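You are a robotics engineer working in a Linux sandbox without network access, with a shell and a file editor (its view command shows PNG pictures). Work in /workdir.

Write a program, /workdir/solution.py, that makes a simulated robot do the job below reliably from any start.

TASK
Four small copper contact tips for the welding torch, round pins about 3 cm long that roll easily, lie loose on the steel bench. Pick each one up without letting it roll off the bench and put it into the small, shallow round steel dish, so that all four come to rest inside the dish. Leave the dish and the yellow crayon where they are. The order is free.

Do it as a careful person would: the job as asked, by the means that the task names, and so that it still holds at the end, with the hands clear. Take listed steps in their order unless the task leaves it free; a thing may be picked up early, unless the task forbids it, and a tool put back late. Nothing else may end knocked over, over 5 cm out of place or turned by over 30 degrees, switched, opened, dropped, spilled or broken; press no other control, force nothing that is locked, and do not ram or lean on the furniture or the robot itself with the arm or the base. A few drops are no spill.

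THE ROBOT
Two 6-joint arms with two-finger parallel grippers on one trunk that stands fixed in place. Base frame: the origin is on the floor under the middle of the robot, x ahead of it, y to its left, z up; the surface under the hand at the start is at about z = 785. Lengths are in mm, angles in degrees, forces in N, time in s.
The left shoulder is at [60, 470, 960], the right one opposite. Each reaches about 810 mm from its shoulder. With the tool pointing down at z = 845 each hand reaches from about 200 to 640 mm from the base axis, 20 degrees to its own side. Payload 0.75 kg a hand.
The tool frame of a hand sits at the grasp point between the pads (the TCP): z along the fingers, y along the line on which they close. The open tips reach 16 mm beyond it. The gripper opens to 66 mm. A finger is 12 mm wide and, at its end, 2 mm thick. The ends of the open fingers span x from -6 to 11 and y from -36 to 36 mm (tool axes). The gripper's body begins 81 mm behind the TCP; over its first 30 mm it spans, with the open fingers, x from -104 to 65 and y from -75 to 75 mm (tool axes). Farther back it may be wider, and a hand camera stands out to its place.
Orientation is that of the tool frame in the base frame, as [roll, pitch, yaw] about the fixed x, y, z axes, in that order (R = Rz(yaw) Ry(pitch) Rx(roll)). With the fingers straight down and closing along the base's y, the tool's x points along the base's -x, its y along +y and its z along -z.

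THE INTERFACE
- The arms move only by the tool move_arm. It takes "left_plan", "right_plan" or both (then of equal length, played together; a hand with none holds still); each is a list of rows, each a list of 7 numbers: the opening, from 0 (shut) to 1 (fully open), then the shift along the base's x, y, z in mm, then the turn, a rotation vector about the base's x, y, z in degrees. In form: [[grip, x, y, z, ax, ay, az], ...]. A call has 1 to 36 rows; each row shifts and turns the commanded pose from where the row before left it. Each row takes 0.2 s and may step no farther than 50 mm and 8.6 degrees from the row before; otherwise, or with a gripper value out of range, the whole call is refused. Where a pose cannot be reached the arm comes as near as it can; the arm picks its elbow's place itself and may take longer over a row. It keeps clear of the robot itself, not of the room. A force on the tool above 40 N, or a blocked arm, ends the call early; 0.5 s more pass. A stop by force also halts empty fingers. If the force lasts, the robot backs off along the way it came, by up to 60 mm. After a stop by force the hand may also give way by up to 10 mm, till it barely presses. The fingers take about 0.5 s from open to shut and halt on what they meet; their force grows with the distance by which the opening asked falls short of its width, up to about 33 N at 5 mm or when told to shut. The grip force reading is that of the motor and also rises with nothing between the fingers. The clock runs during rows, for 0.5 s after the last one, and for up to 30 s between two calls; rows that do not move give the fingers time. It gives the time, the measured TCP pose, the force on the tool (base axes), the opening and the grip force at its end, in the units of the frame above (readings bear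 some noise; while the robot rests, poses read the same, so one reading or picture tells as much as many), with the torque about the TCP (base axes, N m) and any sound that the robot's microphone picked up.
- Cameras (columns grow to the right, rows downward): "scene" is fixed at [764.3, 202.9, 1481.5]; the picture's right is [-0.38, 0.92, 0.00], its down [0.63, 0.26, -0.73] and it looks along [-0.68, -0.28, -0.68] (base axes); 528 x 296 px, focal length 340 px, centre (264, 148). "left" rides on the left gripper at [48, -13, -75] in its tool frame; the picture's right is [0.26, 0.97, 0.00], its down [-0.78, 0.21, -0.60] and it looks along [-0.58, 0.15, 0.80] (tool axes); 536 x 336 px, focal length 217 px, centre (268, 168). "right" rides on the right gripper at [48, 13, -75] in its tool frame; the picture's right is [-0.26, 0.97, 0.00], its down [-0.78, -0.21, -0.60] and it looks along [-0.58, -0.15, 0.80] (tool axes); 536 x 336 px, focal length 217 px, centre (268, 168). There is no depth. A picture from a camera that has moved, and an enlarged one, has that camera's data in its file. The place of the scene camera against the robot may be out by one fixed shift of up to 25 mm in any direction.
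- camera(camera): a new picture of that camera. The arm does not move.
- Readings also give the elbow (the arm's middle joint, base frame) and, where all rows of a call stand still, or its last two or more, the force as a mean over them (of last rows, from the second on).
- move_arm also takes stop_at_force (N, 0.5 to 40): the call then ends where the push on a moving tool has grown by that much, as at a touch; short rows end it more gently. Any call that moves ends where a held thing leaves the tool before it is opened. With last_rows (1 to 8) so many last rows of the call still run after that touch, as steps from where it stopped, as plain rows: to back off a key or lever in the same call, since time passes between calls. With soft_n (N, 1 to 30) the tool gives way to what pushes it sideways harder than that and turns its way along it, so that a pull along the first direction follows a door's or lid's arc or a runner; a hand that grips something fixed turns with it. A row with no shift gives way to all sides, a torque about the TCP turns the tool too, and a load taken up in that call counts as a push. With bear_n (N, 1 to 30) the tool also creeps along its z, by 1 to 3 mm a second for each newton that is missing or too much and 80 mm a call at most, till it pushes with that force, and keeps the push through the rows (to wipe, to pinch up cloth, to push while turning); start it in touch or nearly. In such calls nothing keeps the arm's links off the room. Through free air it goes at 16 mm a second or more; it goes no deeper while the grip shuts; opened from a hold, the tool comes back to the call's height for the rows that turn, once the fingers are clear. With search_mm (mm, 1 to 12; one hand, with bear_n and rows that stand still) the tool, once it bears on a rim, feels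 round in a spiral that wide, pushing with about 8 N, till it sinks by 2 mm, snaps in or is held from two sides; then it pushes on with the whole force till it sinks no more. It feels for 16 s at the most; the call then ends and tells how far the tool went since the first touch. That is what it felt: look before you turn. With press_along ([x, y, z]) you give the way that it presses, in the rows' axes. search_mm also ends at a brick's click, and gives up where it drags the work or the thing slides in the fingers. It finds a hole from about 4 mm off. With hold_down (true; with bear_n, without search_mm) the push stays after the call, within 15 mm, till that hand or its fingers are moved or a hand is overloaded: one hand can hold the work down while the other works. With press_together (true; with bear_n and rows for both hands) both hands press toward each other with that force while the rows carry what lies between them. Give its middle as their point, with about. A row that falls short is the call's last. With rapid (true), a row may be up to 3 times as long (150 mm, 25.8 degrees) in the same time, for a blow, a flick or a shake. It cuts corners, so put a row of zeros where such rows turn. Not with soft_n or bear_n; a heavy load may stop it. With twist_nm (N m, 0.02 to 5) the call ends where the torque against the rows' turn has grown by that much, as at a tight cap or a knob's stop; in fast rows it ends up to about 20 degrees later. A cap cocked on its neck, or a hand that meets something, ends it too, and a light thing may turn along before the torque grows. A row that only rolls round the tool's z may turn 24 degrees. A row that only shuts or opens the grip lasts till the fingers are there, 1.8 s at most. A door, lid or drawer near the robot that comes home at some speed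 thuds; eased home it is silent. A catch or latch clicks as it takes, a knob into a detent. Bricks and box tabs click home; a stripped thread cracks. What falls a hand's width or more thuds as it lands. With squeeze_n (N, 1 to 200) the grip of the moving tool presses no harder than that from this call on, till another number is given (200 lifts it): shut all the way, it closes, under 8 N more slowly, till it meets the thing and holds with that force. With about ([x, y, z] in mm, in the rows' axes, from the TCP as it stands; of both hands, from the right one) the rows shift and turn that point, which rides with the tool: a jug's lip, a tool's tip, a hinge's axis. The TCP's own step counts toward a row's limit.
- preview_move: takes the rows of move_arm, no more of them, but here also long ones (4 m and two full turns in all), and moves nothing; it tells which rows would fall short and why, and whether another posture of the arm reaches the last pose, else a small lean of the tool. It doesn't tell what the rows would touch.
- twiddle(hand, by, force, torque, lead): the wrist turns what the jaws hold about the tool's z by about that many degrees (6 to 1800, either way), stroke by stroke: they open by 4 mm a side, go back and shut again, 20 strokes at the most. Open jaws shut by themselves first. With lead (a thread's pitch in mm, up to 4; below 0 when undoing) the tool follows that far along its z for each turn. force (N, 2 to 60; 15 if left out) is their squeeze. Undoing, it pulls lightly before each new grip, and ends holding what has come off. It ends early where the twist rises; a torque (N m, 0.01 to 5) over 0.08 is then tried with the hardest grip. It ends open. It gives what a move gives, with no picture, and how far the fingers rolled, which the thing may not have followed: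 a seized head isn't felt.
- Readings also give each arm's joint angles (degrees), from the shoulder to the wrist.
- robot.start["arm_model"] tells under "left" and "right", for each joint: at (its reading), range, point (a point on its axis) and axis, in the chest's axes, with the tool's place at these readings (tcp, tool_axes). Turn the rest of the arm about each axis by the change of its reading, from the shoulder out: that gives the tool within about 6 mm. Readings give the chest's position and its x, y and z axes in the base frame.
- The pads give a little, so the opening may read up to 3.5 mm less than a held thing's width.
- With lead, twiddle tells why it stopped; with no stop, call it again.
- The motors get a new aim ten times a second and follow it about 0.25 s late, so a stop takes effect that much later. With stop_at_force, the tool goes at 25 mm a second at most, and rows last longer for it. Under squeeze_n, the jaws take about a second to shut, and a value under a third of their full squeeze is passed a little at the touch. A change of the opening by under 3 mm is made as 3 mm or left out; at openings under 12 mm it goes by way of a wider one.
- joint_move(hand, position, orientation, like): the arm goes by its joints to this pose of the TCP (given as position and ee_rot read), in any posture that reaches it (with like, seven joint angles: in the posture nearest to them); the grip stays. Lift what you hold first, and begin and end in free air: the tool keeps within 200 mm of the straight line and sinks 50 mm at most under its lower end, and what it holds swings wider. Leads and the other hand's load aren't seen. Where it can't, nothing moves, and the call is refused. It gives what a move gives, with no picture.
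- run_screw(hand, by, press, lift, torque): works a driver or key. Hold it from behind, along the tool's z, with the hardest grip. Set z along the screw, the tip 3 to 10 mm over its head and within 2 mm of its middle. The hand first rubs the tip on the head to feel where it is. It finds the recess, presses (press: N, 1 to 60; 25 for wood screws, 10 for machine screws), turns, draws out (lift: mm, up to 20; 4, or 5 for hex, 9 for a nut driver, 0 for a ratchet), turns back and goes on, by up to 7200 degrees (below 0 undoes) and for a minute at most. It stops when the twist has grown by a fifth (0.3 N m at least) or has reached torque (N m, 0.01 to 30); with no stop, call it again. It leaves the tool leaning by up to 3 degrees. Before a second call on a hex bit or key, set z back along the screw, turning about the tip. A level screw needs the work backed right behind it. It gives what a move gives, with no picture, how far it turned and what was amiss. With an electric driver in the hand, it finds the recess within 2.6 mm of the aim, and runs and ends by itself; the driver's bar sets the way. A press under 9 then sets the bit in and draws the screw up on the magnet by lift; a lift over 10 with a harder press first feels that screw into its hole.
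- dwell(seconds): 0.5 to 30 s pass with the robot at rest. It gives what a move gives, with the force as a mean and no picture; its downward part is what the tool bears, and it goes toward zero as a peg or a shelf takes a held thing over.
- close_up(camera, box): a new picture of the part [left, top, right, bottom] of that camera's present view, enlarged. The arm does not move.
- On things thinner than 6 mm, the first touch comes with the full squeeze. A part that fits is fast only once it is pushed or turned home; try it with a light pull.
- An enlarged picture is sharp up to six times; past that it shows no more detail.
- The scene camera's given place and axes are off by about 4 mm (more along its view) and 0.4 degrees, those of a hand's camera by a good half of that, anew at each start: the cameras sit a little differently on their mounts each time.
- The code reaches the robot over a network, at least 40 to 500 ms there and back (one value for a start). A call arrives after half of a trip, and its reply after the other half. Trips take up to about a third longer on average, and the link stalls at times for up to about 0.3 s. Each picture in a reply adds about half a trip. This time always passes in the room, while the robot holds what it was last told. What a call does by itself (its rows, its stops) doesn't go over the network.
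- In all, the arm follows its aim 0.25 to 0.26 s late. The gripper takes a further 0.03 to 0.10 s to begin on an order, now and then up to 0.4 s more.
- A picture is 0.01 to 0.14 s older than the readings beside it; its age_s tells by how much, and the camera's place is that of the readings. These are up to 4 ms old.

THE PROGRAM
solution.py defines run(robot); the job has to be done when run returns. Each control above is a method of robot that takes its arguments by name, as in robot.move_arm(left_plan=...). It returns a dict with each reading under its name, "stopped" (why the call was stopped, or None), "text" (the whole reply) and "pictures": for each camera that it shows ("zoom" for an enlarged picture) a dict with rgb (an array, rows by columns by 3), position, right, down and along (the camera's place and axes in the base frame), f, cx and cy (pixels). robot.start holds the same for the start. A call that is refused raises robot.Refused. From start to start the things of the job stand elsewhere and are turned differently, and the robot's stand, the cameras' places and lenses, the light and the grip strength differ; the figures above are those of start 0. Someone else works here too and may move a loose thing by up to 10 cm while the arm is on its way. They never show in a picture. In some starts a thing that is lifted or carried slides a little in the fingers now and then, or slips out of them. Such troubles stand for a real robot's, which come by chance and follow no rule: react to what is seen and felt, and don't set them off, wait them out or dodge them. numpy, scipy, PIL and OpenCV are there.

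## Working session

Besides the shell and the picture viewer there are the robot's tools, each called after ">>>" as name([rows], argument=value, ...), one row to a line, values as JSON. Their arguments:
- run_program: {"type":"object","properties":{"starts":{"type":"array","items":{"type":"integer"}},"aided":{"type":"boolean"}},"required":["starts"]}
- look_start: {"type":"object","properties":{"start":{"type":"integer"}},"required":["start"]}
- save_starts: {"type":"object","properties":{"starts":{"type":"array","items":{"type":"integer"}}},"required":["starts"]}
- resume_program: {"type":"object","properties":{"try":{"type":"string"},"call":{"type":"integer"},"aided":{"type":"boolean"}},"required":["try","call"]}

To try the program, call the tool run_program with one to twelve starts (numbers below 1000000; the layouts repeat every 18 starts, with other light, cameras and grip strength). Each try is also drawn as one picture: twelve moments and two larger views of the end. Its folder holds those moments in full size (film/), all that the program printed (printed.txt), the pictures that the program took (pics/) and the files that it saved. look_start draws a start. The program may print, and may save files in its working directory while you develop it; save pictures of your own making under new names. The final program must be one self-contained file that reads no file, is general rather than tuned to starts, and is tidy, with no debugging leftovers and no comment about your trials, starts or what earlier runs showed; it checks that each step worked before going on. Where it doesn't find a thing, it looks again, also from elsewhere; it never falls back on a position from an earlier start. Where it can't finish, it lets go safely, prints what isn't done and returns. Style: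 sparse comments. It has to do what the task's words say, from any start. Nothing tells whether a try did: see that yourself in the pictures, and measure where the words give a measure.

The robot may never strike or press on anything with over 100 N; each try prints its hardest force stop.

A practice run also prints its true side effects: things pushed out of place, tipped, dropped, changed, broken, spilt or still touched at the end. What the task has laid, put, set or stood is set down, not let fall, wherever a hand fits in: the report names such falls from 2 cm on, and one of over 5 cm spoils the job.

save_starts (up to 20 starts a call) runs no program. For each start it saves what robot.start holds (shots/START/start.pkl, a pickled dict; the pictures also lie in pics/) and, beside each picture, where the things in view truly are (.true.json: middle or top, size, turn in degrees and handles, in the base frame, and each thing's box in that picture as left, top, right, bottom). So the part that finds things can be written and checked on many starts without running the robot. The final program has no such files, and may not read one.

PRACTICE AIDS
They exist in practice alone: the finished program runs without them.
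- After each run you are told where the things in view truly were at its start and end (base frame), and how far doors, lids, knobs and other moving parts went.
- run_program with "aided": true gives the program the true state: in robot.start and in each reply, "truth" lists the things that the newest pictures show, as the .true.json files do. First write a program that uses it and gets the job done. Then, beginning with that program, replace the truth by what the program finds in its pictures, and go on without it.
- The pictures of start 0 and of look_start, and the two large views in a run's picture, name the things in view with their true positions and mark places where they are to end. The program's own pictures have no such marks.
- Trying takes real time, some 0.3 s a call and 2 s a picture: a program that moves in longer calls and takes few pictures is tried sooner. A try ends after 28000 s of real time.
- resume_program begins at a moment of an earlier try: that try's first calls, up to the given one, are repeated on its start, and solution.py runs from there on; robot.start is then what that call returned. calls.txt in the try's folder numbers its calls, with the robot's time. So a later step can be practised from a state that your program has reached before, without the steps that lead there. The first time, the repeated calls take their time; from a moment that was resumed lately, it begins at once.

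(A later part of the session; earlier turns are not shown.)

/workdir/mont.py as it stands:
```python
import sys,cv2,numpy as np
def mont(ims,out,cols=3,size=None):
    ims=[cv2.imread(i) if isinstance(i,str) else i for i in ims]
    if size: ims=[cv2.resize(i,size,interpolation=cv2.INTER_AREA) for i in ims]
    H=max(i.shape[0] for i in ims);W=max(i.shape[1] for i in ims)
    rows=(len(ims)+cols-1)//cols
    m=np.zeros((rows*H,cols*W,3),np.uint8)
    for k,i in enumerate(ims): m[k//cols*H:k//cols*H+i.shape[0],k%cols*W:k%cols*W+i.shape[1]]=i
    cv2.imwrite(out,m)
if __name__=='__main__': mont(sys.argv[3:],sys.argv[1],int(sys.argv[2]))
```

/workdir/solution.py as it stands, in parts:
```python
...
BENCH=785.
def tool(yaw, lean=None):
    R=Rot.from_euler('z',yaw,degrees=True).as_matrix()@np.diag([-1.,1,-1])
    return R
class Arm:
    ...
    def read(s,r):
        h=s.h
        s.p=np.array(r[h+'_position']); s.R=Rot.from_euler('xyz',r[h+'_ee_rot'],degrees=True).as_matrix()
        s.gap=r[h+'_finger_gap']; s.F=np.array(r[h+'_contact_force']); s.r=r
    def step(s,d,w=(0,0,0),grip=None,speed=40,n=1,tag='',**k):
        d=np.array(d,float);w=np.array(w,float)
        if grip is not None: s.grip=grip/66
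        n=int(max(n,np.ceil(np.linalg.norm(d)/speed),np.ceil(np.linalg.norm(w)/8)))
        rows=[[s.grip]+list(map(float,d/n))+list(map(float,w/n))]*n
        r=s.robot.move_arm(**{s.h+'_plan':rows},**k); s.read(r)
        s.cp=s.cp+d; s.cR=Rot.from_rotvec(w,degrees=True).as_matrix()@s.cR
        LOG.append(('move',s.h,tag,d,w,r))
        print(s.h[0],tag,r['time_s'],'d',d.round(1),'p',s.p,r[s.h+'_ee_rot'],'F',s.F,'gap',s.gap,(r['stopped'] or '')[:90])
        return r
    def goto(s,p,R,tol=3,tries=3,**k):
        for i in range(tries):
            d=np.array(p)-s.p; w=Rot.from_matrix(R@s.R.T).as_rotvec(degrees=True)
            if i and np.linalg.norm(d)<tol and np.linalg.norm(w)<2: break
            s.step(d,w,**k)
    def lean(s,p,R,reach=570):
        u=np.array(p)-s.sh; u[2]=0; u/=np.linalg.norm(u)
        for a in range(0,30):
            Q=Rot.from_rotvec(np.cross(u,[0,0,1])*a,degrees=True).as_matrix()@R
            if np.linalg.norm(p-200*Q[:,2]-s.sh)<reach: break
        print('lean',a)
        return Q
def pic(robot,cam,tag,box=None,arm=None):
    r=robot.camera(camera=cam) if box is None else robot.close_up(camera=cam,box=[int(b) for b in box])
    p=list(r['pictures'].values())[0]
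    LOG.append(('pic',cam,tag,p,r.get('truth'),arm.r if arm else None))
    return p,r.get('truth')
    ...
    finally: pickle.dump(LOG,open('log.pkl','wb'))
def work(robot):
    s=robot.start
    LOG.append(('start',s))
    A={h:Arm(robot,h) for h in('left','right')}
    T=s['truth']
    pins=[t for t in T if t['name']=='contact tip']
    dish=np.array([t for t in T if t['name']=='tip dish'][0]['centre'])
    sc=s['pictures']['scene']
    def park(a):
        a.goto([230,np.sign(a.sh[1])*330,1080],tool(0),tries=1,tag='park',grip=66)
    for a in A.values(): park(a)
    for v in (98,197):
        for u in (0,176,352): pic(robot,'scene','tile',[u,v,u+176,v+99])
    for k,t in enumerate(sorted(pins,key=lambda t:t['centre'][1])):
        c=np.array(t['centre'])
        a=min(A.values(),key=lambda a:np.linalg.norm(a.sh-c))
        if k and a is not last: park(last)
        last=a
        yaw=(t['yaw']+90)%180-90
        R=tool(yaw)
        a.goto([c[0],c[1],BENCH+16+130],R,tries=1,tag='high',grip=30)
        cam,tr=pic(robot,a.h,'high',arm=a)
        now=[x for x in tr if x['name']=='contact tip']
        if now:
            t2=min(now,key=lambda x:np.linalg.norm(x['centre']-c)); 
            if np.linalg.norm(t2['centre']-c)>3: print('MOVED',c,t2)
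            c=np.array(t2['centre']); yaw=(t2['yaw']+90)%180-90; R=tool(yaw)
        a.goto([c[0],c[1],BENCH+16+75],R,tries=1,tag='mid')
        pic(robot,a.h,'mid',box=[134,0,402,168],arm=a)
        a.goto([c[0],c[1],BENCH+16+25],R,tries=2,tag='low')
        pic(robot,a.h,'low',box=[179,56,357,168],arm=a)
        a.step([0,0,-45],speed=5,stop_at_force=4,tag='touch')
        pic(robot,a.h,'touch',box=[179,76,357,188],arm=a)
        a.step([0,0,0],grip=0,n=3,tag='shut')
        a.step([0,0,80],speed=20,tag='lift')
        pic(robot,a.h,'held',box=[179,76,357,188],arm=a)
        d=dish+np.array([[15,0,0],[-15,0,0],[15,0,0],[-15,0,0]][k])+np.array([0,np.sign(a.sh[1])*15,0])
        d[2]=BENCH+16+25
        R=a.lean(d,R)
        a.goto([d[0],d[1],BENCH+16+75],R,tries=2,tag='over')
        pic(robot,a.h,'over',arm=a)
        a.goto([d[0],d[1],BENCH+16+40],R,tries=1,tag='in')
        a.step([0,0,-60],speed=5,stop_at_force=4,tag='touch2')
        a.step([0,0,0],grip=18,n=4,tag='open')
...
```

>>> run_program(starts=[0,1,2], aided=true)

```text
start 0: the program ran to its end; ended at 105 s after 87 calls; force stops 0; side effects: none; picture: runs/003_start0/film.png
truly, at the start (base frame, mm): contact tip middle [382.0, 192.0, 788.0], turned 84.0 degrees; tip dish middle [292.0, -8.0, 806.0], turned -3.0 degrees; contact tip middle [377.0, 136.0, 788.0], turned -167.0 degrees; contact tip middle [314.0, -174.0, 788.0], turned -167.0 degrees; contact tip middle [330.0, -272.0, 788.0], turned -63.0 degrees; yellow marking crayon middle [395.0, 290.0, 790.0], turned -90.0 degrees; channel offcut middle [610.0, 56.0, 810.0], turned -92.0 degrees; angle bracket middle [587.0, -150.0, 804.0], turned -90.0 degrees; fillet base plate middle [570.0, -150.0, 787.0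], turned -90.0 degrees; channel offcut middle [610.0, -21.0, 810.0], turned -90.0 degrees; butt joint plate middle [564.0, 290.0, 787.0], turned -90.0 degrees; butt joint plate middle [616.0, 290.0, 787.0], turned -90.0 degrees
truly, at the end (base frame, mm): contact tip middle [277.0, 4.0, 802.0], turned 84.0 degrees; tip dish middle [292.0, -8.0, 806.0], turned -3.0 degrees; contact tip middle [307.0, 1.0, 802.0], turned -167.0 degrees; contact tip middle [279.0, -14.0, 802.0], turned -168.0 degrees; contact tip middle [306.0, -28.0, 802.0], turned -65.0 degrees; yellow marking crayon middle [395.0, 290.0, 790.0], turned -90.0 degrees
l changed by as much as was asked; the c
l shut 65.0 d [0. 0. 0.] p [376.  134.6 800.5] [-179.8, 0.0, -167.3] F [ 3.5 -3.7  0.2] gap 6.2 
l lift 66.6 d [ 0.  0. 80.] p [374.5 135.8 865. ] [179.0, -0.8, -167.3] F [-1.4  1.  -9.5] gap 6.2 
lean 0
l over 68.5 d [ -67.5 -128.8   11. ] p [311.6   7.9 893.3] [-178.4, 1.0, -166.7] F [-10.4  19.2  -1.1] gap 5.9 
l over 69.5 d [ -4.6  -0.9 -17.3] p [307.6   6.2 877. ] [180.0, 0.4, -167.0] F [-9.8 20.8 -0.2] gap 5.9 
l in 70.8 d [ -0.6   0.8 -36. ] p [307.    3.4 846.4] [-179.8, 0.0, -166.9] F [ 2.6 -3.5  4.3] gap 5.9 
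l touch2 73.2 d [  0.   0. -60.] p [307.    3.3 816.6] [-179.6, 0.0, -167.0] F [-1.9  3.3 -0.3] gap 5.9 stopped in row 8 (left hand): the force on the tool changed by as much as was asked; the c
l open 75.0 d [0. 0. 0.] p [306.8   3.4 816.7] [-179.6, -0.1, -166.9] F [ 4.8 -8.   0.8] gap 17.9 
l up 77.1 d [  0.   0. 130.] p [306.9   2.2 929.4] [178.6, -0.6, -167.1] F [ 0.9  1.4 -8.9] gap 17.9 
l high 80.2 d [ 75.1 189.8   1.6] p [382.2 188.2 945.3] [-178.7, 2.2, -96.2] F [  9.  -10.7  -2. ] gap 29.6 
l mid 81.7 d [ -0.2   3.8 -69.3] p [382.1 192.9 893.5] [-178.4, -0.7, -95.9] F [ 1.4 -1.8  5.2] gap 29.6 
l low 83.2 d [ -0.1  -0.9 -67.5] p [381.8 192.1 825.3] [179.9, -0.5, -95.9] F [ 2.4 -3.7  5.4] gap 29.6 
l touch 85.8 d [  0.   0. -45.] p [382.6 191.7 799.8] [179.9, -0.6, -95.8] F [-2.5  0.8  1.9] gap 30.0 stopped in row 7 (left hand): the force on the tool changed by as much as was asked; the c
l shut 87.8 d [0. 0. 0.] p [382.5 191.7 799.8] [179.9, -0.6, -95.8] F [-1.2  1.1 -0.6] gap 6.6 
l lift 89.4 d [ 0.  0. 80.] p [379.9 193.2 867.1] [178.5, 0.2, -96.1] F [-1.5  0.1 -8.7] gap 6.6 
lean 0
l over 91.8 d [-102.9 -186.2    8.9] p [281.8   8.  889.8] [-178.3, -0.8, -95.8] F [-7.8 18.5 -1.9] gap 6.6 
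l over 92.8 d [ -4.8  -1.  -13.8] p [278.7   7.5 877.8] [-179.6, 0.0, -95.5] F [-6.9 14.1  0. ] gap 6.6 
l in 94.2 d [ -1.7  -0.5 -36.8] p [278.3   4.  844.6] [180.0, -0.1, -96.3] F [ 2.8 -3.1  4.9] gap 6.6 
l touch2 96.4 d [  0.   0. -60.] p [278.3   2.1 819.1] [-179.8, -0.5, -96.3] F [ 2.9 -7.4  1.2] gap 6.6 stopped in row 7 (left hand): the force on the tool changed by as much as was asked; the c
l open 98.6 d [0. 0. 0.] p [277.7   1.6 819.2] [-179.9, -0.6, -96.3] F [-0.3 -0.5  0.3] gap 18.3 
l up 100.8 d [  0.   0. 130.] p [277.6   1.7 932.7] [178.9, 1.3, -96.5] F [-0.2  0.3 -8.5] gap 18.3 
l park 104.1 d [-47.6 328.3 147.3] p [ 233.9  323.7 1103.6] [-179.0, -3.5, -179.6] F [ 6.3 -6.3  3.1] gap 65.5

start 1: the program ran to its end; ended at 107 s after 88 calls; force stops 0; side effects: none; picture: runs/003_start1/film.png
truly, at the start (base frame, mm): contact tip middle [319.0, 283.0, 788.0], turned -66.0 degrees; tip dish middle [349.0, 35.0, 806.0], turned 102.0 degrees; contact tip middle [453.0, 168.0, 788.0], turned 37.0 degrees; contact tip middle [356.0, -131.0, 788.0], turned 169.0 degrees; contact tip middle [416.0, -302.0, 788.0], turned -113.0 degrees; yellow marking crayon middle [395.0, 340.0, 790.0], turned -90.0 degrees; channel offcut middle [610.0, 106.0, 810.0], turned -92.0 degrees; fillet base plate middle [570.0, -100.0, 787.0], turned -90.0 degrees; angle bracket middle [587.0, -100.0, 804.0], turned -90.0 degrees; channel offcut middle [610.0, 29.0, 810.0], turned -90.0 degrees; butt joint plate middle [564.0, 340.0, 787.0], turned -90.0 degrees; butt joint plate middle [616.0, 340.0, 787.0], turned -90.0 degrees
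truly, at the end (base frame, mm): contact tip middle [331.0, 42.0, 802.0], turned -69.0 degrees; tip dish middle [349.0, 35.0, 806.0], turned 102.0 degrees; contact tip middle [388.0, 0.0, 802.0], turned 37.0 degrees; contact tip middle [341.0, 78.0, 802.0], turned 85.0 degrees; contact tip middle [357.0, 77.0, 802.0], turned -67.0 degrees; yellow marking crayon middle [395.0, 340.0, 790.0], turned -90.0 degrees
truly, parts that move: near clamp arm turns from 0 (shut) to 85 (open) degrees: 1.3 at the start, 1.3 to 1.3 on the way, 1.3 at the end; near clamp handle turns from 0 (shut) to 60 (open) degrees: -0 at the start, -0 to -0 on the way, -0 at the end
02.5] [-180.0, 0.0, -142.6] F [-7.1  5.2  0. ] gap 6.4 
l lift 69.9 d [ 0.  0. 80.] p [450.7 169.9 866. ] [178.2, -0.4, -142.6] F [-2.   0.2 -7.8] gap 6.4 
lean 0
l over 72.5 d [ -86.7 -119.9   10. ] p [372.   49.5 896.2] [-177.8, 0.7, -143.3] F [ 1.9 -3.7  2.1] gap 0.0 stopped in row 4 (left hand): the held thing left the tool; the commanded pose is now the 
l over 73.5 d [ -8.    0.5 -20.2] p [366.4  49.5 886.6] [-178.8, 0.1, -142.9] F [ 2.9 -3.3  5.9] gap 0.0 
l in 75.0 d [ -2.4   0.5 -45.6] p [363.   50.4 841.4] [179.8, 0.0, -142.9] F [ 0.9 -0.7  3.8] gap 0.0 
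l touch2 76.3 d [  0.   0. -60.] p [361.9  52.  837.1] [179.1, 0.0, -142.9] F [-4.7  6.1 -2.4] gap 0.0 stopped in row 2 (left hand): the force on the tool changed by as much as was asked; the c
l open 78.1 d [0. 0. 0.] p [361.5  52.3 837.3] [178.9, 0.0, -142.9] F [ 1.4 -1.  -1. ] gap 18.0 
l up 80.3 d [  0.   0. 130.] p [361.7  51.4 953.5] [177.2, 0.0, -143.0] F [-1.5  1.  -8.9] gap 18.0 
l high 84.1 d [-42.7 231.6 -22.5] p [319.3 278.6 949.8] [-176.0, -1.7, 114.0] F [12.2 -9.6  1.3] gap 30.0 
l mid 85.7 d [ -0.3   4.4 -73.8] p [320.4 283.7 888.4] [179.4, 1.7, 113.8] F [ 2.5 -0.3  6.3] gap 30.0 
l low 87.2 d [ -1.4  -0.7 -62.4] p [318.6 283.4 825.4] [179.7, -0.1, 113.9] F [ 1.2 -0.7  5.8] gap 30.0 
l touch 89.8 d [  0.   0. -45.] p [318.4 283.5 802.2] [179.6, -0.1, 113.8] F [ 3.4 -1.9  3. ] gap 30.3 stopped in row 7 (left hand): the force on the tool changed by as much as was asked; the c
l shut 91.8 d [0. 0. 0.] p [318.3 283.2 802.2] [179.6, -0.1, 113.7] F [ 4.6 -3.2  1. ] gap 6.4 
l lift 93.3 d [ 0.  0. 80.] p [315.9 287.3 873.2] [-179.5, -1.5, 113.8] F [-1.3 -1.3 -9.6] gap 6.4 
lean 0
l over 95.7 d [  18.1 -237.3    2.8] p [336.7  50.3 883.9] [179.1, 1.1, 114.0] F [-10.7  15.6  -0.8] gap 5.7 
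l over 96.8 d [-2.7 -0.3 -7.9] p [335.3  48.7 875.9] [179.6, 0.2, 114.1] F [-12.1  18.1  -2.2] gap 5.8 
l in 98.1 d [ -1.3   1.3 -34.9] p [334.7  47.  846.3] [180.0, 0.4, 114.2] F [ 3.8 -3.6  4.9] gap 5.8 
l touch2 100.3 d [  0.   0. -60.] p [335.2  45.2 818.5] [-180.0, 0.6, 114.2] F [ 2.3 -3.6  0.8] gap 5.8 stopped in row 7 (left hand): the force on the tool changed by as much as was asked; the c
l open 101.9 d [0. 0. 0.] p [334.4  46.5 818.6] [-179.9, 0.2, 114.2] F [-4.7  7.3 -1. ] gap 17.8 
l up 104.0 d [  0.   0. 130.] p [335.   45.7 932. ] [-179.6, -1.6, 114.2] F [-0.7  1.6 -8. ] gap 17.8 
l park 107.0 d [-105.   284.3  148. ] p [ 233.4  322.9 1104.5] [179.0, 2.5, 179.5] F [ 8.3 -8.2  7.4] gap 65.7

start 2: the program ran to its end; ended at 114 s after 87 calls; force stops 0; side effects: none; picture: runs/003_start2/film.png
truly, at the start (base frame, mm): contact tip middle [458.0, 193.0, 788.0], turned -58.0 degrees; tip dish middle [349.0, -71.0, 806.0], turned 133.0 degrees; contact tip middle [414.0, 203.0, 788.0], turned 130.0 degrees; contact tip middle [494.0, -143.0, 788.0], turned 153.0 degrees; contact tip middle [301.0, -373.0, 788.0], turned 58.0 degrees; yellow marking crayon middle [395.0, 290.0, 790.0], turned -90.0 degrees; channel offcut middle [610.0, 56.0, 810.0], turned -92.0 degrees; butt joint plate middle [564.0, 290.0, 787.0], turned -90.0 degrees; channel offcut middle [610.0, -21.0, 810.0], turned -90.0 degrees; angle bracket middle [587.0, -150.0, 804.0], turned -90.0 degrees; fillet base plate middle [570.0, -150.0, 787.0], turned -90.0 degrees; butt joint plate middle [616.0, 290.0, 787.0], turned -90.0 degrees
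truly, at the end (base frame, mm): contact tip middle [368.0, -55.0, 802.0], turned -56.0 degrees; tip dish middle [350.0, -71.0, 806.0], turned 133.0 degrees; contact tip middle [329.0, -64.0, 802.0], turned 116.0 degrees; contact tip middle [333.0, -89.0, 802.0], turned 155.0 degrees; contact tip middle [366.0, -88.0, 802.0], turned 59.0 degrees; yellow marking crayon middle [395.0, 290.0, 790.0], turned -90.0 degrees
truly, parts that move: near clamp arm turns from 0 (shut) to 85 (open) degrees: 1.3 at the start, 1.3 to 1.3 on the way, 1.3 at the end; near clamp handle turns from 0 (shut) to 60 (open) degrees: -0 at the start, -0 to -0 on the way, -0 at the end
 changed by as much as was asked; the c
l shut 71.6 d [0. 0. 0.] p [459.2 194.3 801.2] [179.9, 0.4, 122.0] F [ 4.3 -2.6 -0.1] gap 6.6 
l lift 73.2 d [ 0.  0. 80.] p [455.8 196.4 865. ] [-179.5, -1.1, 122.0] F [ 1.9 -0.9 -8.5] gap 6.6 
lean 12
l over 76.1 d [ -91.8 -252.4   11. ] p [369.4 -61.2 896.5] [179.2, 13.6, 121.8] F [ 2.2 -4.6  4.4] gap 6.6 
l over 77.2 d [ -5.4   5.2 -20.5] p [362.9 -57.5 878.5] [-179.7, 12.2, 122.1] F [ 3.1 -4.3  5. ] gap 6.6 
l in 78.7 d [  1.1   1.5 -37.5] p [363.9 -53.9 843.5] [-179.5, 12.2, 122.0] F [ 0.9 -2.5  5.2] gap 6.6 
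l touch2 81.0 d [  0.   0. -60.] p [364.3 -54.4 816.7] [-179.4, 12.4, 122.0] F [-3.4  6.  -1.1] gap 5.7 stopped in row 7 (left hand): the force on the tool changed by as much as was asked; the c
l open 82.8 d [0. 0. 0.] p [363.1 -54.7 816.9] [-179.2, 12.3, 122.0] F [ 0.3 -0.4  0.1] gap 17.6 
l up 85.1 d [  0.   0. 130.] p [363.5 -55.3 929.6] [-179.3, 10.7, 121.9] F [-1.7  2.4 -6.4] gap 17.8 
l high 87.8 d [ 50.5 258.3   1.4] p [413.6 200.5 947.5] [-179.3, 1.0, 130.1] F [ 14.5 -12.   -0.8] gap 29.7 
l mid 89.5 d [  0.4   2.5 -71.5] p [415.2 204.1 893. ] [179.5, 2.0, 130.0] F [ 1.1 -0.3  5.5] gap 29.7 
l low 91.2 d [ -1.2  -1.1 -67. ] p [414.8 203.2 827. ] [179.7, 0.1, 130.1] F [ 2.5 -0.6  5.4] gap 29.7 
l touch 94.0 d [  0.   0. -45.] p [415.  202.9 801.5] [179.8, 0.0, 130.0] F [-6.7  5.  -0.3] gap 29.7 stopped in row 7 (left hand): the force on the tool changed by as much as was asked; the c
l shut 96.2 d [0. 0. 0.] p [415.2 202.4 801.5] [179.9, 0.1, 130.0] F [ 1.7 -2.2 -0.2] gap 6.4 
l lift 97.9 d [ 0.  0. 80.] p [412.6 204.9 867.2] [-179.7, -1.5, 130.0] F [ 0.5 -1.5 -8.3] gap 6.4 
lean 8
l over 100.7 d [ -78.6 -260.9    8.8] p [341.2 -53.3 892.3] [-179.2, 9.4, 130.2] F [-11.3  22.2  -1.9] gap 6.4 
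l over 101.8 d [ -7.2  -2.7 -16.3] p [334.3 -58.2 876.4] [-178.4, 8.1, 130.2] F [-12.8  25.7  -1.7] gap 6.4 
l in 103.3 d [ -0.3   2.2 -35.4] p [332.7 -56.  844.8] [-178.3, 8.4, 130.1] F [ 0.5 -1.2  4.6] gap 6.4 
l touch2 104.5 d [  0.   0. -60.] p [331.6 -54.7 843.2] [-178.4, 7.8, 130.1] F [-9.5 17.1 -2.9] gap 6.4 stopped in row 2 (left hand): the force on the tool changed by as much as was asked; the c
l open 107.2 d [0. 0. 0.] p [331.7 -54.6 843.2] [-178.4, 7.8, 130.1] F [-0.7  0.2 -0.2] gap 18.3 
l up 109.4 d [  0.   0. 130.] p [333.9 -59.  973.6] [-178.2, 8.0, 130.2] F [-3.2  9.5  0.2] gap 18.3 
l park 113.3 d [-103.9  389.   106.4] p [ 230.8  323.2 1085.3] [179.6, 0.2, 179.5] F [ 7.5 -8.1  5.9] gap 66.0
```

```bash
cd /workdir; ls runs
```

```text
002_start0
003_start0
003_start1
003_start2
```

```bash
cd /workdir; grep -h MOVED runs/003*/printed.txt; grep -h -E "touch|shut" runs/003_start[12]/printed.txt | cut -c1-130; cat > util.py <<'EOF'
import pickle,cv2,numpy as np
from mont import mont
def load(d): return pickle.load(open(f'/workdir/runs/{d}/log.pkl','rb'))
def pics(d,tags):
    return [e for e in load(d) if e[0]=='pic' and e[2] in tags]
def bgr(e): return np.ascontiguousarray(e[3]['rgb'][:,:,::-1])
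EOF
python3 -c "
from util import *
P=pics('003_start1',['high','mid','low','touch','held','over','after'])
mont([bgr(e) for e in P[:14]]+[bgr(e) for e in P[-2:]],'pics/a.png',4,(402,252))
"
```

```text
r touch 15.5 d [  0.   0. -45.] p [ 417.  -300.3  801.8] [-179.9, 0.3, -113.1] F [-2.4 -1.3  0.3] gap 30.1 stopped in row 7 (right
r shut 17.4 d [0. 0. 0.] p [ 416.9 -300.3  801.9] [-180.0, 0.3, -113.2] F [-0.3 -1.2 -0.4] gap 6.5 
r touch2 26.9 d [  0.   0. -60.] p [361.8  16.2 833.3] [-179.7, 3.2, -113.1] F [ -7.3 -11.5  -3.3] gap 0.0 stopped in row 3 (right
r touch 40.4 d [  0.   0. -45.] p [ 356.2 -132.8  802.3] [179.3, 0.2, 168.6] F [-1.8 -1.   0.1] gap 30.1 stopped in row 7 (right h
r shut 42.4 d [0. 0. 0.] p [ 356.  -132.8  802.5] [179.3, 0.1, 168.6] F [-4.3 -4.6 -0.9] gap 6.4 
r touch2 50.4 d [  0.   0. -60.] p [333.3  19.5 845.9] [179.9, 0.1, 169.1] F [ -5.7 -10.6  -3. ] gap 0.0 stopped in row 3 (right h
l touch 66.4 d [  0.   0. -45.] p [454.8 167.1 802.3] [-179.8, 0.1, -142.5] F [ 1.1 -1.5  2.8] gap 30.5 stopped in row 7 (left han
l shut 68.3 d [0. 0. 0.] p [454.3 167.6 802.5] [-180.0, 0.0, -142.6] F [-7.1  5.2  0. ] gap 6.4 
l touch2 76.3 d [  0.   0. -60.] p [361.9  52.  837.1] [179.1, 0.0, -142.9] F [-4.7  6.1 -2.4] gap 0.0 stopped in row 2 (left hand
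l touch 89.8 d [  0.   0. -45.] p [318.4 283.5 802.2] [179.6, -0.1, 113.8] F [ 3.4 -1.9  3. ] gap 30.3 stopped in row 7 (left hand
l shut 91.8 d [0. 0. 0.] p [318.3 283.2 802.2] [179.6, -0.1, 113.7] F [ 4.6 -3.2  1. ] gap 6.4 
l touch2 100.3 d [  0.   0. -60.] p [335.2  45.2 818.5] [-180.0, 0.6, 114.2] F [ 2.3 -3.6  0.8] gap 5.8 stopped in row 7 (left han
r touch 15.5 d [  0.   0. -45.] p [ 300.1 -372.   801. ] [-180.0, -0.1, -122.1] F [-3.1 -1.   2. ] gap 29.9 stopped in row 7 (righ
r shut 17.5 d [0. 0. 0.] p [ 300.1 -371.9  801.1] [-179.9, -0.2, -122.1] F [-1.1 -1.1 -0.2] gap 6.6 
r touch2 27.2 d [  0.   0. -60.] p [365.9 -86.5 813.9] [179.9, 0.2, -121.8] F [-0.2 -0.4  1.2] gap 6.6 stopped in row 8 (right han
r touch 41.1 d [  0.   0. -45.] p [ 493.5 -144.5  800.3] [179.9, 0.0, 153.0] F [-3.  -1.2  1.1] gap 30.8 stopped in row 8 (right h
r shut 43.2 d [0. 0. 0.] p [ 493.3 -144.4  800.4] [179.9, -0.1, 152.9] F [-0.2  0.7  0.2] gap 6.4 
r touch2 52.7 d [  0.   0. -60.] p [334.2 -85.7 814.9] [178.3, 0.3, 153.2] F [-2.  -4.1 -0.5] gap 6.4 stopped in row 11 (right han
l touch 69.4 d [  0.   0. -45.] p [458.8 194.  801.1] [180.0, 0.3, 122.0] F [-0.1 -0.8  1.9] gap 29.9 stopped in row 7 (left hand)
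l shut 71.6 d [0. 0. 0.] p [459.2 194.3 801.2] [179.9, 0.4, 122.0] F [ 4.3 -2.6 -0.1] gap 6.6 
l touch2 81.0 d [  0.   0. -60.] p [364.3 -54.4 816.7] [-179.4, 12.4, 122.0] F [-3.4  6.  -1.1] gap 5.7 stopped in row 7 (left han
l touch 94.0 d [  0.   0. -45.] p [415.  202.9 801.5] [179.8, 0.0, 130.0] F [-6.7  5.  -0.3] gap 29.7 stopped in row 7 (left hand)
l shut 96.2 d [0. 0. 0.] p [415.2 202.4 801.5] [179.9, 0.1, 130.0] F [ 1.7 -2.2 -0.2] gap 6.4 
l touch2 104.5 d [  0.   0. -60.] p [331.6 -54.7 843.2] [-178.4, 7.8, 130.1] F [-9.5 17.1 -2.9] gap 6.4 stopped in row 2 (left han
```

View /workdir/pics/a.png

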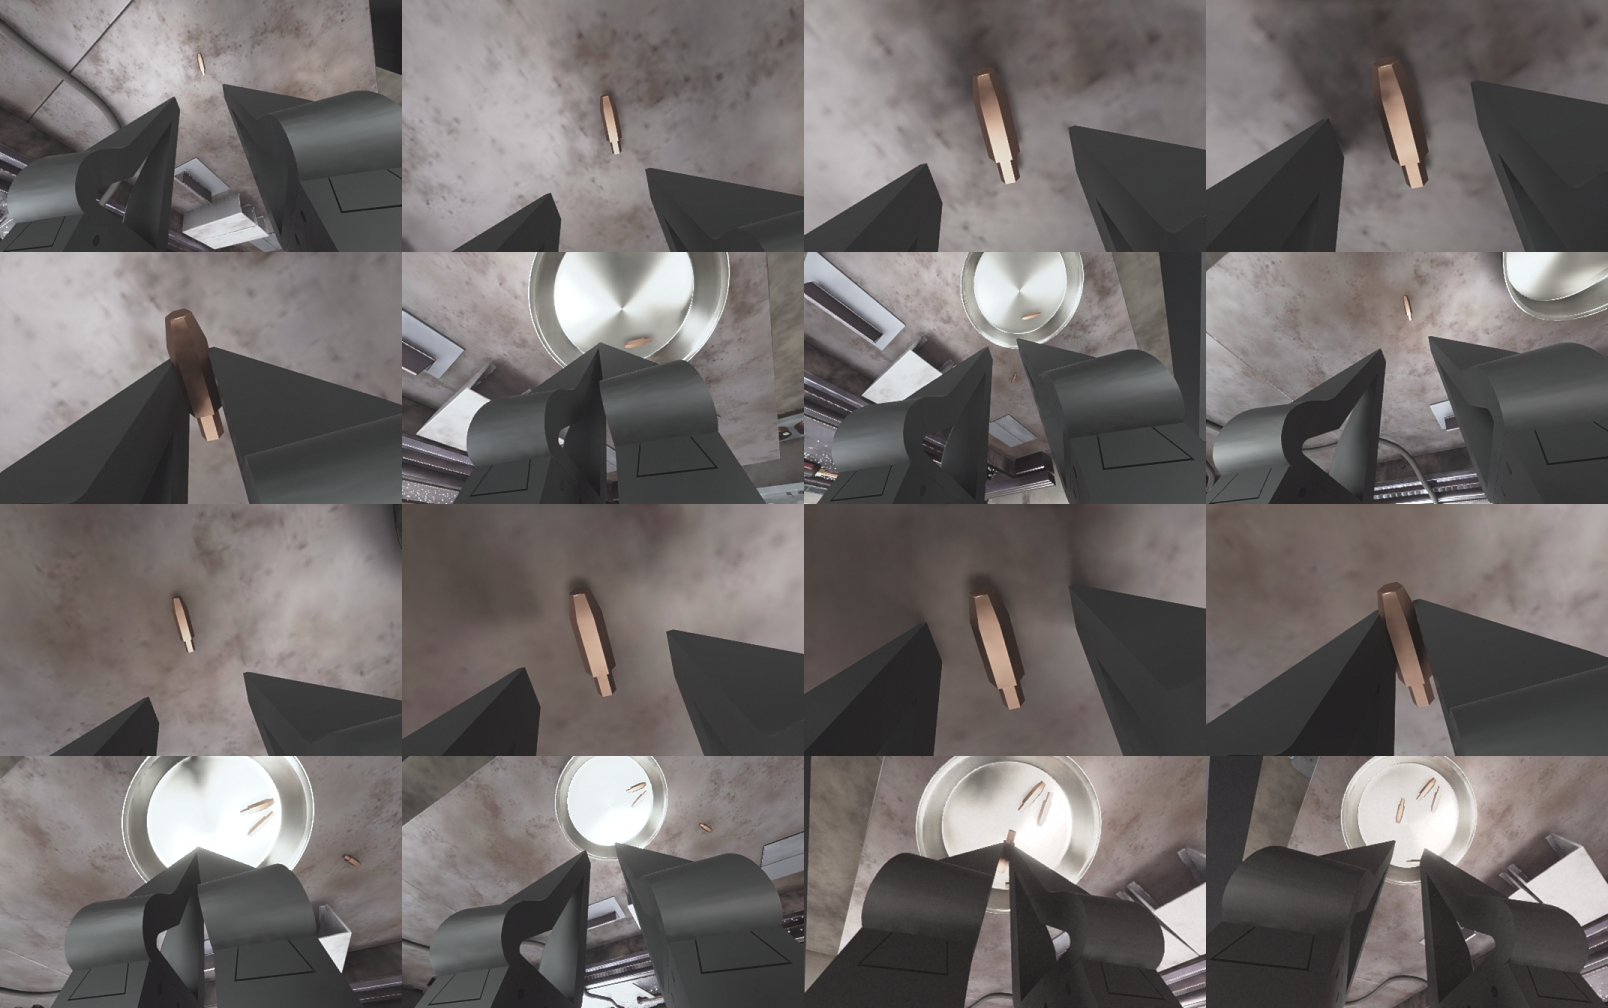

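```bash
cd /workdir; grep -h -E "lift|over| in " runs/003_start1/printed.txt | cut -c1-200; python3 -c "
from util import *
for d in ['003_start0','003_start1','003_start2']:
  for e in pics(d,['touch','held']):
    r=e[5];h=e[1];p=np.array(r[h+'_position'])
    t=min([t for t in e[4] if t['name']=='contact tip'],key=lambda t:np.linalg.norm(t['centre']-p))
    print(d,e[2],p,(t['centre']-p).round(1),t['tilt'],t['yaw'],r[h+'_ee_rot'],r[h+'_grasp_force'],t.get('box'))
for e in load('003_start1'):
    if e[0]=='move' and e[5]['stopped'] and 'left the' in e[5]['stopped']: print(e[5]['text'][-500:]); break
"
```

```text
r touch 15.5 d [  0.   0. -45.] p [ 417.  -300.3  801.8] [-179.9, 0.3, -113.1] F [-2.4 -1.3  0.3] gap 30.1 stopped in row 7 (right hand): the force on the tool changed by as much as was asked; the 
r lift 19.1 d [ 0.  0. 80.] p [ 414.1 -301.7  869.9] [178.9, -1.0, -113.2] F [ -1.3   0.7 -10.2] gap 6.5 
r over 22.8 d [-50.1 321.7   6.1] p [369.4  20.6 887.6] [-177.7, 5.1, -112.7] F [-0.7 -1.7 -0.1] gap 0.0 stopped in row 9 (right hand): the held thing left the tool; the commanded pose is now the
r over 23.7 d [ -5.4  -0.6 -11.6] p [364.8  22.2 884.6] [-179.1, 4.9, -113.0] F [ -8.3 -13.1   0.2] gap 0.0 
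r in 25.5 d [ -0.8  -2.2 -43.6] p [362.5  18.1 842.3] [-179.6, 4.1, -113.0] F [1.  4.9 5.9] gap 0.0 
r touch2 26.9 d [  0.   0. -60.] p [361.8  16.2 833.3] [-179.7, 3.2, -113.1] F [ -7.3 -11.5  -3.3] gap 0.0 stopped in row 3 (right hand): the force on the tool changed by as much as was asked; the 
r touch 40.4 d [  0.   0. -45.] p [ 356.2 -132.8  802.3] [179.3, 0.2, 168.6] F [-1.8 -1.   0.1] gap 30.1 stopped in row 7 (right hand): the force on the tool changed by as much as was asked; the 
r lift 44.0 d [ 0.  0. 80.] p [ 353.8 -135.3  868. ] [-179.1, -0.8, 168.7] F [-0.3 -1.2 -8.2] gap 6.4 
r over 45.9 d [-19.8 155.3   8. ] p [336.1  21.7 892. ] [178.3, 1.1, 169.1] F [-13.7 -23.7  -3.3] gap 6.3 
r over 47.5 d [ -2.1  -1.7 -16. ] p [335.9  22.6 876.2] [179.9, 0.5, 168.7] F [ 8.1 15.3  3.3] gap 0.0 stopped in row 1 (right hand): the held thing left the tool; the commanded pose is now the
r in 48.9 d [ -1.9  -2.6 -35.2] p [334.4  21.4 852.4] [179.2, 0.4, 168.8] F [3.2 5.  4.2] gap 0.0 
r touch2 50.4 d [  0.   0. -60.] p [333.3  19.5 845.9] [179.9, 0.1, 169.1] F [ -5.7 -10.6  -3. ] gap 0.0 stopped in row 3 (right hand): the force on the tool changed by as much as was asked; the 
l touch 66.4 d [  0.   0. -45.] p [454.8 167.1 802.3] [-179.8, 0.1, -142.5] F [ 1.1 -1.5  2.8] gap 30.5 stopped in row 7 (left hand): the force on the tool changed by as much as was asked; the c
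l lift 69.9 d [ 0.  0. 80.] p [450.7 169.9 866. ] [178.2, -0.4, -142.6] F [-2.   0.2 -7.8] gap 6.4 
l over 72.5 d [ -86.7 -119.9   10. ] p [372.   49.5 896.2] [-177.8, 0.7, -143.3] F [ 1.9 -3.7  2.1] gap 0.0 stopped in row 4 (left hand): the held thing left the tool; the commanded pose is now the 
l over 73.5 d [ -8.    0.5 -20.2] p [366.4  49.5 886.6] [-178.8, 0.1, -142.9] F [ 2.9 -3.3  5.9] gap 0.0 
l in 75.0 d [ -2.4   0.5 -45.6] p [363.   50.4 841.4] [179.8, 0.0, -142.9] F [ 0.9 -0.7  3.8] gap 0.0 
l touch2 76.3 d [  0.   0. -60.] p [361.9  52.  837.1] [179.1, 0.0, -142.9] F [-4.7  6.1 -2.4] gap 0.0 stopped in row 2 (left hand): the force on the tool changed by as much as was asked; the c
l touch 89.8 d [  0.   0. -45.] p [318.4 283.5 802.2] [179.6, -0.1, 113.8] F [ 3.4 -1.9  3. ] gap 30.3 stopped in row 7 (left hand): the force on the tool changed by as much as was asked; the c
l lift 93.3 d [ 0.  0. 80.] p [315.9 287.3 873.2] [-179.5, -1.5, 113.8] F [-1.3 -1.3 -9.6] gap 6.4 
l over 95.7 d [  18.1 -237.3    2.8] p [336.7  50.3 883.9] [179.1, 1.1, 114.0] F [-10.7  15.6  -0.8] gap 5.7 
l over 96.8 d [-2.7 -0.3 -7.9] p [335.3  48.7 875.9] [179.6, 0.2, 114.1] F [-12.1  18.1  -2.2] gap 5.8 
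l in 98.1 d [ -1.3   1.3 -34.9] p [334.7  47.  846.3] [180.0, 0.4, 114.2] F [ 3.8 -3.6  4.9] gap 5.8 
l touch2 100.3 d [  0.   0. -60.] p [335.2  45.2 818.5] [-180.0, 0.6, 114.2] F [ 2.3 -3.6  0.8] gap 5.8 stopped in row 7 (left hand): the force on the tool changed by as much as was asked; the c
003_start0 touch [ 330.1 -271.6  801.2] [ -0.1  -0.4 -13.2] 0 -63.0 [179.7, -0.1, 117.0] 0.8 None
003_start0 held [ 328.  -273.3  872.4] [  2.   -0.7 -12.4] 1 -65.0 [-178.9, -0.2, 117.1] 32.8 None
003_start0 touch [ 314.2 -173.7  801. ] [ -0.2  -0.3 -13. ] 0 -167.0 [-179.9, 0.3, -166.7] 0.1 None
003_start0 held [ 311.9 -176.   869.9] [  0.1   7.  -11.9] 7 -168.0 [-179.1, -0.8, -166.7] 32.8 None
003_start0 touch [375.7 134.9 800.6] [  1.3   1.1 -12.6] 0 -167.0 [-179.9, 0.0, -167.3] 0.1 None
003_start0 held [374.5 135.8 865. ] [  0.5  -2.8 -13. ] 24 -168.0 [179.0, -0.8, -167.3] 32.9 None
003_start0 touch [382.6 191.7 799.8] [ -0.6   0.3 -11.8] 0 84.0 [179.9, -0.6, -95.8] 0.7 None
003_start0 held [379.9 193.2 867.1] [ -1.9  -0.2 -10.1] 4 84.0 [178.5, 0.2, -96.1] 33.2 None
003_start1 touch [ 417.  -300.3  801.8] [ -1.   -1.7 -13.8] 0 -113.0 [-179.9, 0.3, -113.1] 0.3 None
003_start1 held [ 414.1 -301.7  869.9] [ -1.1  -2.3 -11.9] 2 -112.0 [178.9, -1.0, -113.2] 33.3 None
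003_start1 touch [ 356.2 -132.8  802.3] [ -0.2   1.8 -14.3] 0 169.0 [179.3, 0.2, 168.6] 0.8 None
003_start1 held [ 353.8 -135.3  868. ] [ -0.8   2.3 -13. ] 4 170.0 [-179.1, -0.8, 168.7] 32.9 None
003_start1 touch [454.8 167.1 802.3] [ -1.8   0.9 -14.3] 0 37.0 [-179.8, 0.1, -142.5] 2.1 None
003_start1 held [450.7 169.9 866. ] [  1.3  -1.9 -13. ] 11 35.0 [178.2, -0.4, -142.6] 32.5 None
003_start1 touch [318.4 283.5 802.2] [  0.6  -0.5 -14.2] 0 -66.0 [179.6, -0.1, 113.8] 0.8 None
003_start1 held [315.9 287.3 873.2] [  0.1   0.7 -12.2] 9 -70.0 [-179.5, -1.5, 113.8] 33.2 None
003_start2 touch [ 300.1 -372.   801. ] [  0.9  -1.  -13. ] 0 58.0 [-180.0, -0.1, -122.1] 0.1 None
003_start2 held [ 298.7 -374.2  874.5] [ -0.7   0.2 -11.5] 3 59.0 [179.4, -1.2, -122.0] 33.6 None
003_start2 touch [ 493.5 -144.5  800.3] [  0.5   1.5 -12.3] 0 153.0 [179.9, 0.0, 153.0] 0.9 None
003_start2 held [ 491.7 -145.6  863.7] [ -0.7  -1.4 -11.7] 1 155.0 [-178.5, -1.0, 153.0] 32.5 None
003_start2 touch [458.8 194.  801.1] [ -0.8  -1.  -13.1] 0 -58.0 [180.0, 0.3, 122.0] 0.0 None
003_start2 held [455.8 196.4 865. ] [ -0.8  -0.4 -12. ] 3 -57.0 [-179.5, -1.1, 122.0] 33.2 None
003_start2 touch [415.  202.9 801.5] [ -1.    0.1 -13.5] 0 130.0 [179.8, 0.0, 130.0] 0.1 None
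003_start2 held [412.6 204.9 867.2] [ -0.6   0.1 -12.2] 3 132.0 [-179.7, -1.5, 130.0] 32.8 None

right_contact_force: [-0.7, -1.7, -0.1]
right_torque: [0.22, -0.01, 0.01]
right_finger_gap: 0.0
right_grasp_force: 24.9
right_joint angles: [58.3, 48.0, 0.0, 47.7, -1.5, 78.9, -8.7]
right_elbow: [198.1, -246.0, 1116.1]
right joints allow a turn about the tool's z of: [180.0, -160.0]
chest position: [-0.0, -0.1, 960.0]
chest axes: [[1.0, 0.0, 0.0], [0.0, 1.0, 0.0], [0.0, 0.0, 1.0]]
heard: thud
stopped in row 9 (right hand): the held thing left the tool; the commanded pose is now the measured one
```

```bash
cd /workdir; cp solution.py aided1.py; python3 - <<'EOF'
s=open('aided1.py').read()
s=s.replace("        print(s.h[0],tag,r['time_s']","        dprint(s.h[0],tag,r['time_s']").replace("print('lean',a)","")
s=s.replace("LOG=[]","LOG=[]\nDBG=open('dbg.txt','w')\ndef dprint(*a): print(*a,file=DBG,flush=True)")
base=s[:s.index("def work(robot):")]
open('base.py','w').write(base)
open('solution.py','w').write(base+'''
def work(robot):
    s=robot.start
    A={h:Arm(robot,h) for h in('left','right')}
    T=s['truth']
    pins=[t for t in T if t['name']=='contact tip']
    def park(a):
        a.goto([230,np.sign(a.sh[1])*330,1080],tool(0),tries=1,tag='park',grip=66)
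    for a in A.values(): park(a)
    for k,t in enumerate(sorted(pins,key=lambda t:t['centre'][1])):
        c=np.array(t['centre'])
        a=min(A.values(),key=lambda a:np.linalg.norm(a.sh-c))
        if k and a is not last: park(last)
        last=a
        yaw=(t['yaw']+90)%180-90
        R=tool(yaw)
        a.goto([c[0],c[1],BENCH+16+130],R,tries=1,tag='high',grip=24)
        a.goto([c[0],c[1],BENCH+16+25],R,tries=2,tag='low')
        a.step([0,0,-45],speed=5,stop_at_force=4,tag='touch')
        press=[0,12,0,12][k]; sq=[200,200,12,12][k]
        if press: a.step([0,0,-press],n=2,tag='press')
        a.step([0,0,0],grip=0,n=3,tag='shut',squeeze_n=sq)
        z=a.p[2]
        a.step([0,0,60+press],speed=20,tag='lift')
        out=[]
        for i in range(6):
            cam,tr=pic(robot,a.h,'held',box=[223,110,312,166],arm=a)
            t=min([t for t in tr if t['name']=='contact tip'],key=lambda t:np.linalg.norm(t['centre']-a.p),default=None)
            if t: out.append((a.gap,(a.R.T@(t['centre']-a.p)).round().astype(int).tolist(),t['tilt']))
            if a.gap<2: out.append('LOST'); break
            a.step([0,np.sign(a.sh[1])*100*(-1)**i,0],tag='carry')
        print(k,press,sq,z,str(out).replace(' ',''))
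        a.step([0,0,-80],speed=5,stop_at_force=8,tag='touch')
        a.step([0,0,0],grip=18,n=4,tag='open')
        a.step([0,0,130],speed=20,tag='up')
''')
EOF
```

```text
(no output)
```

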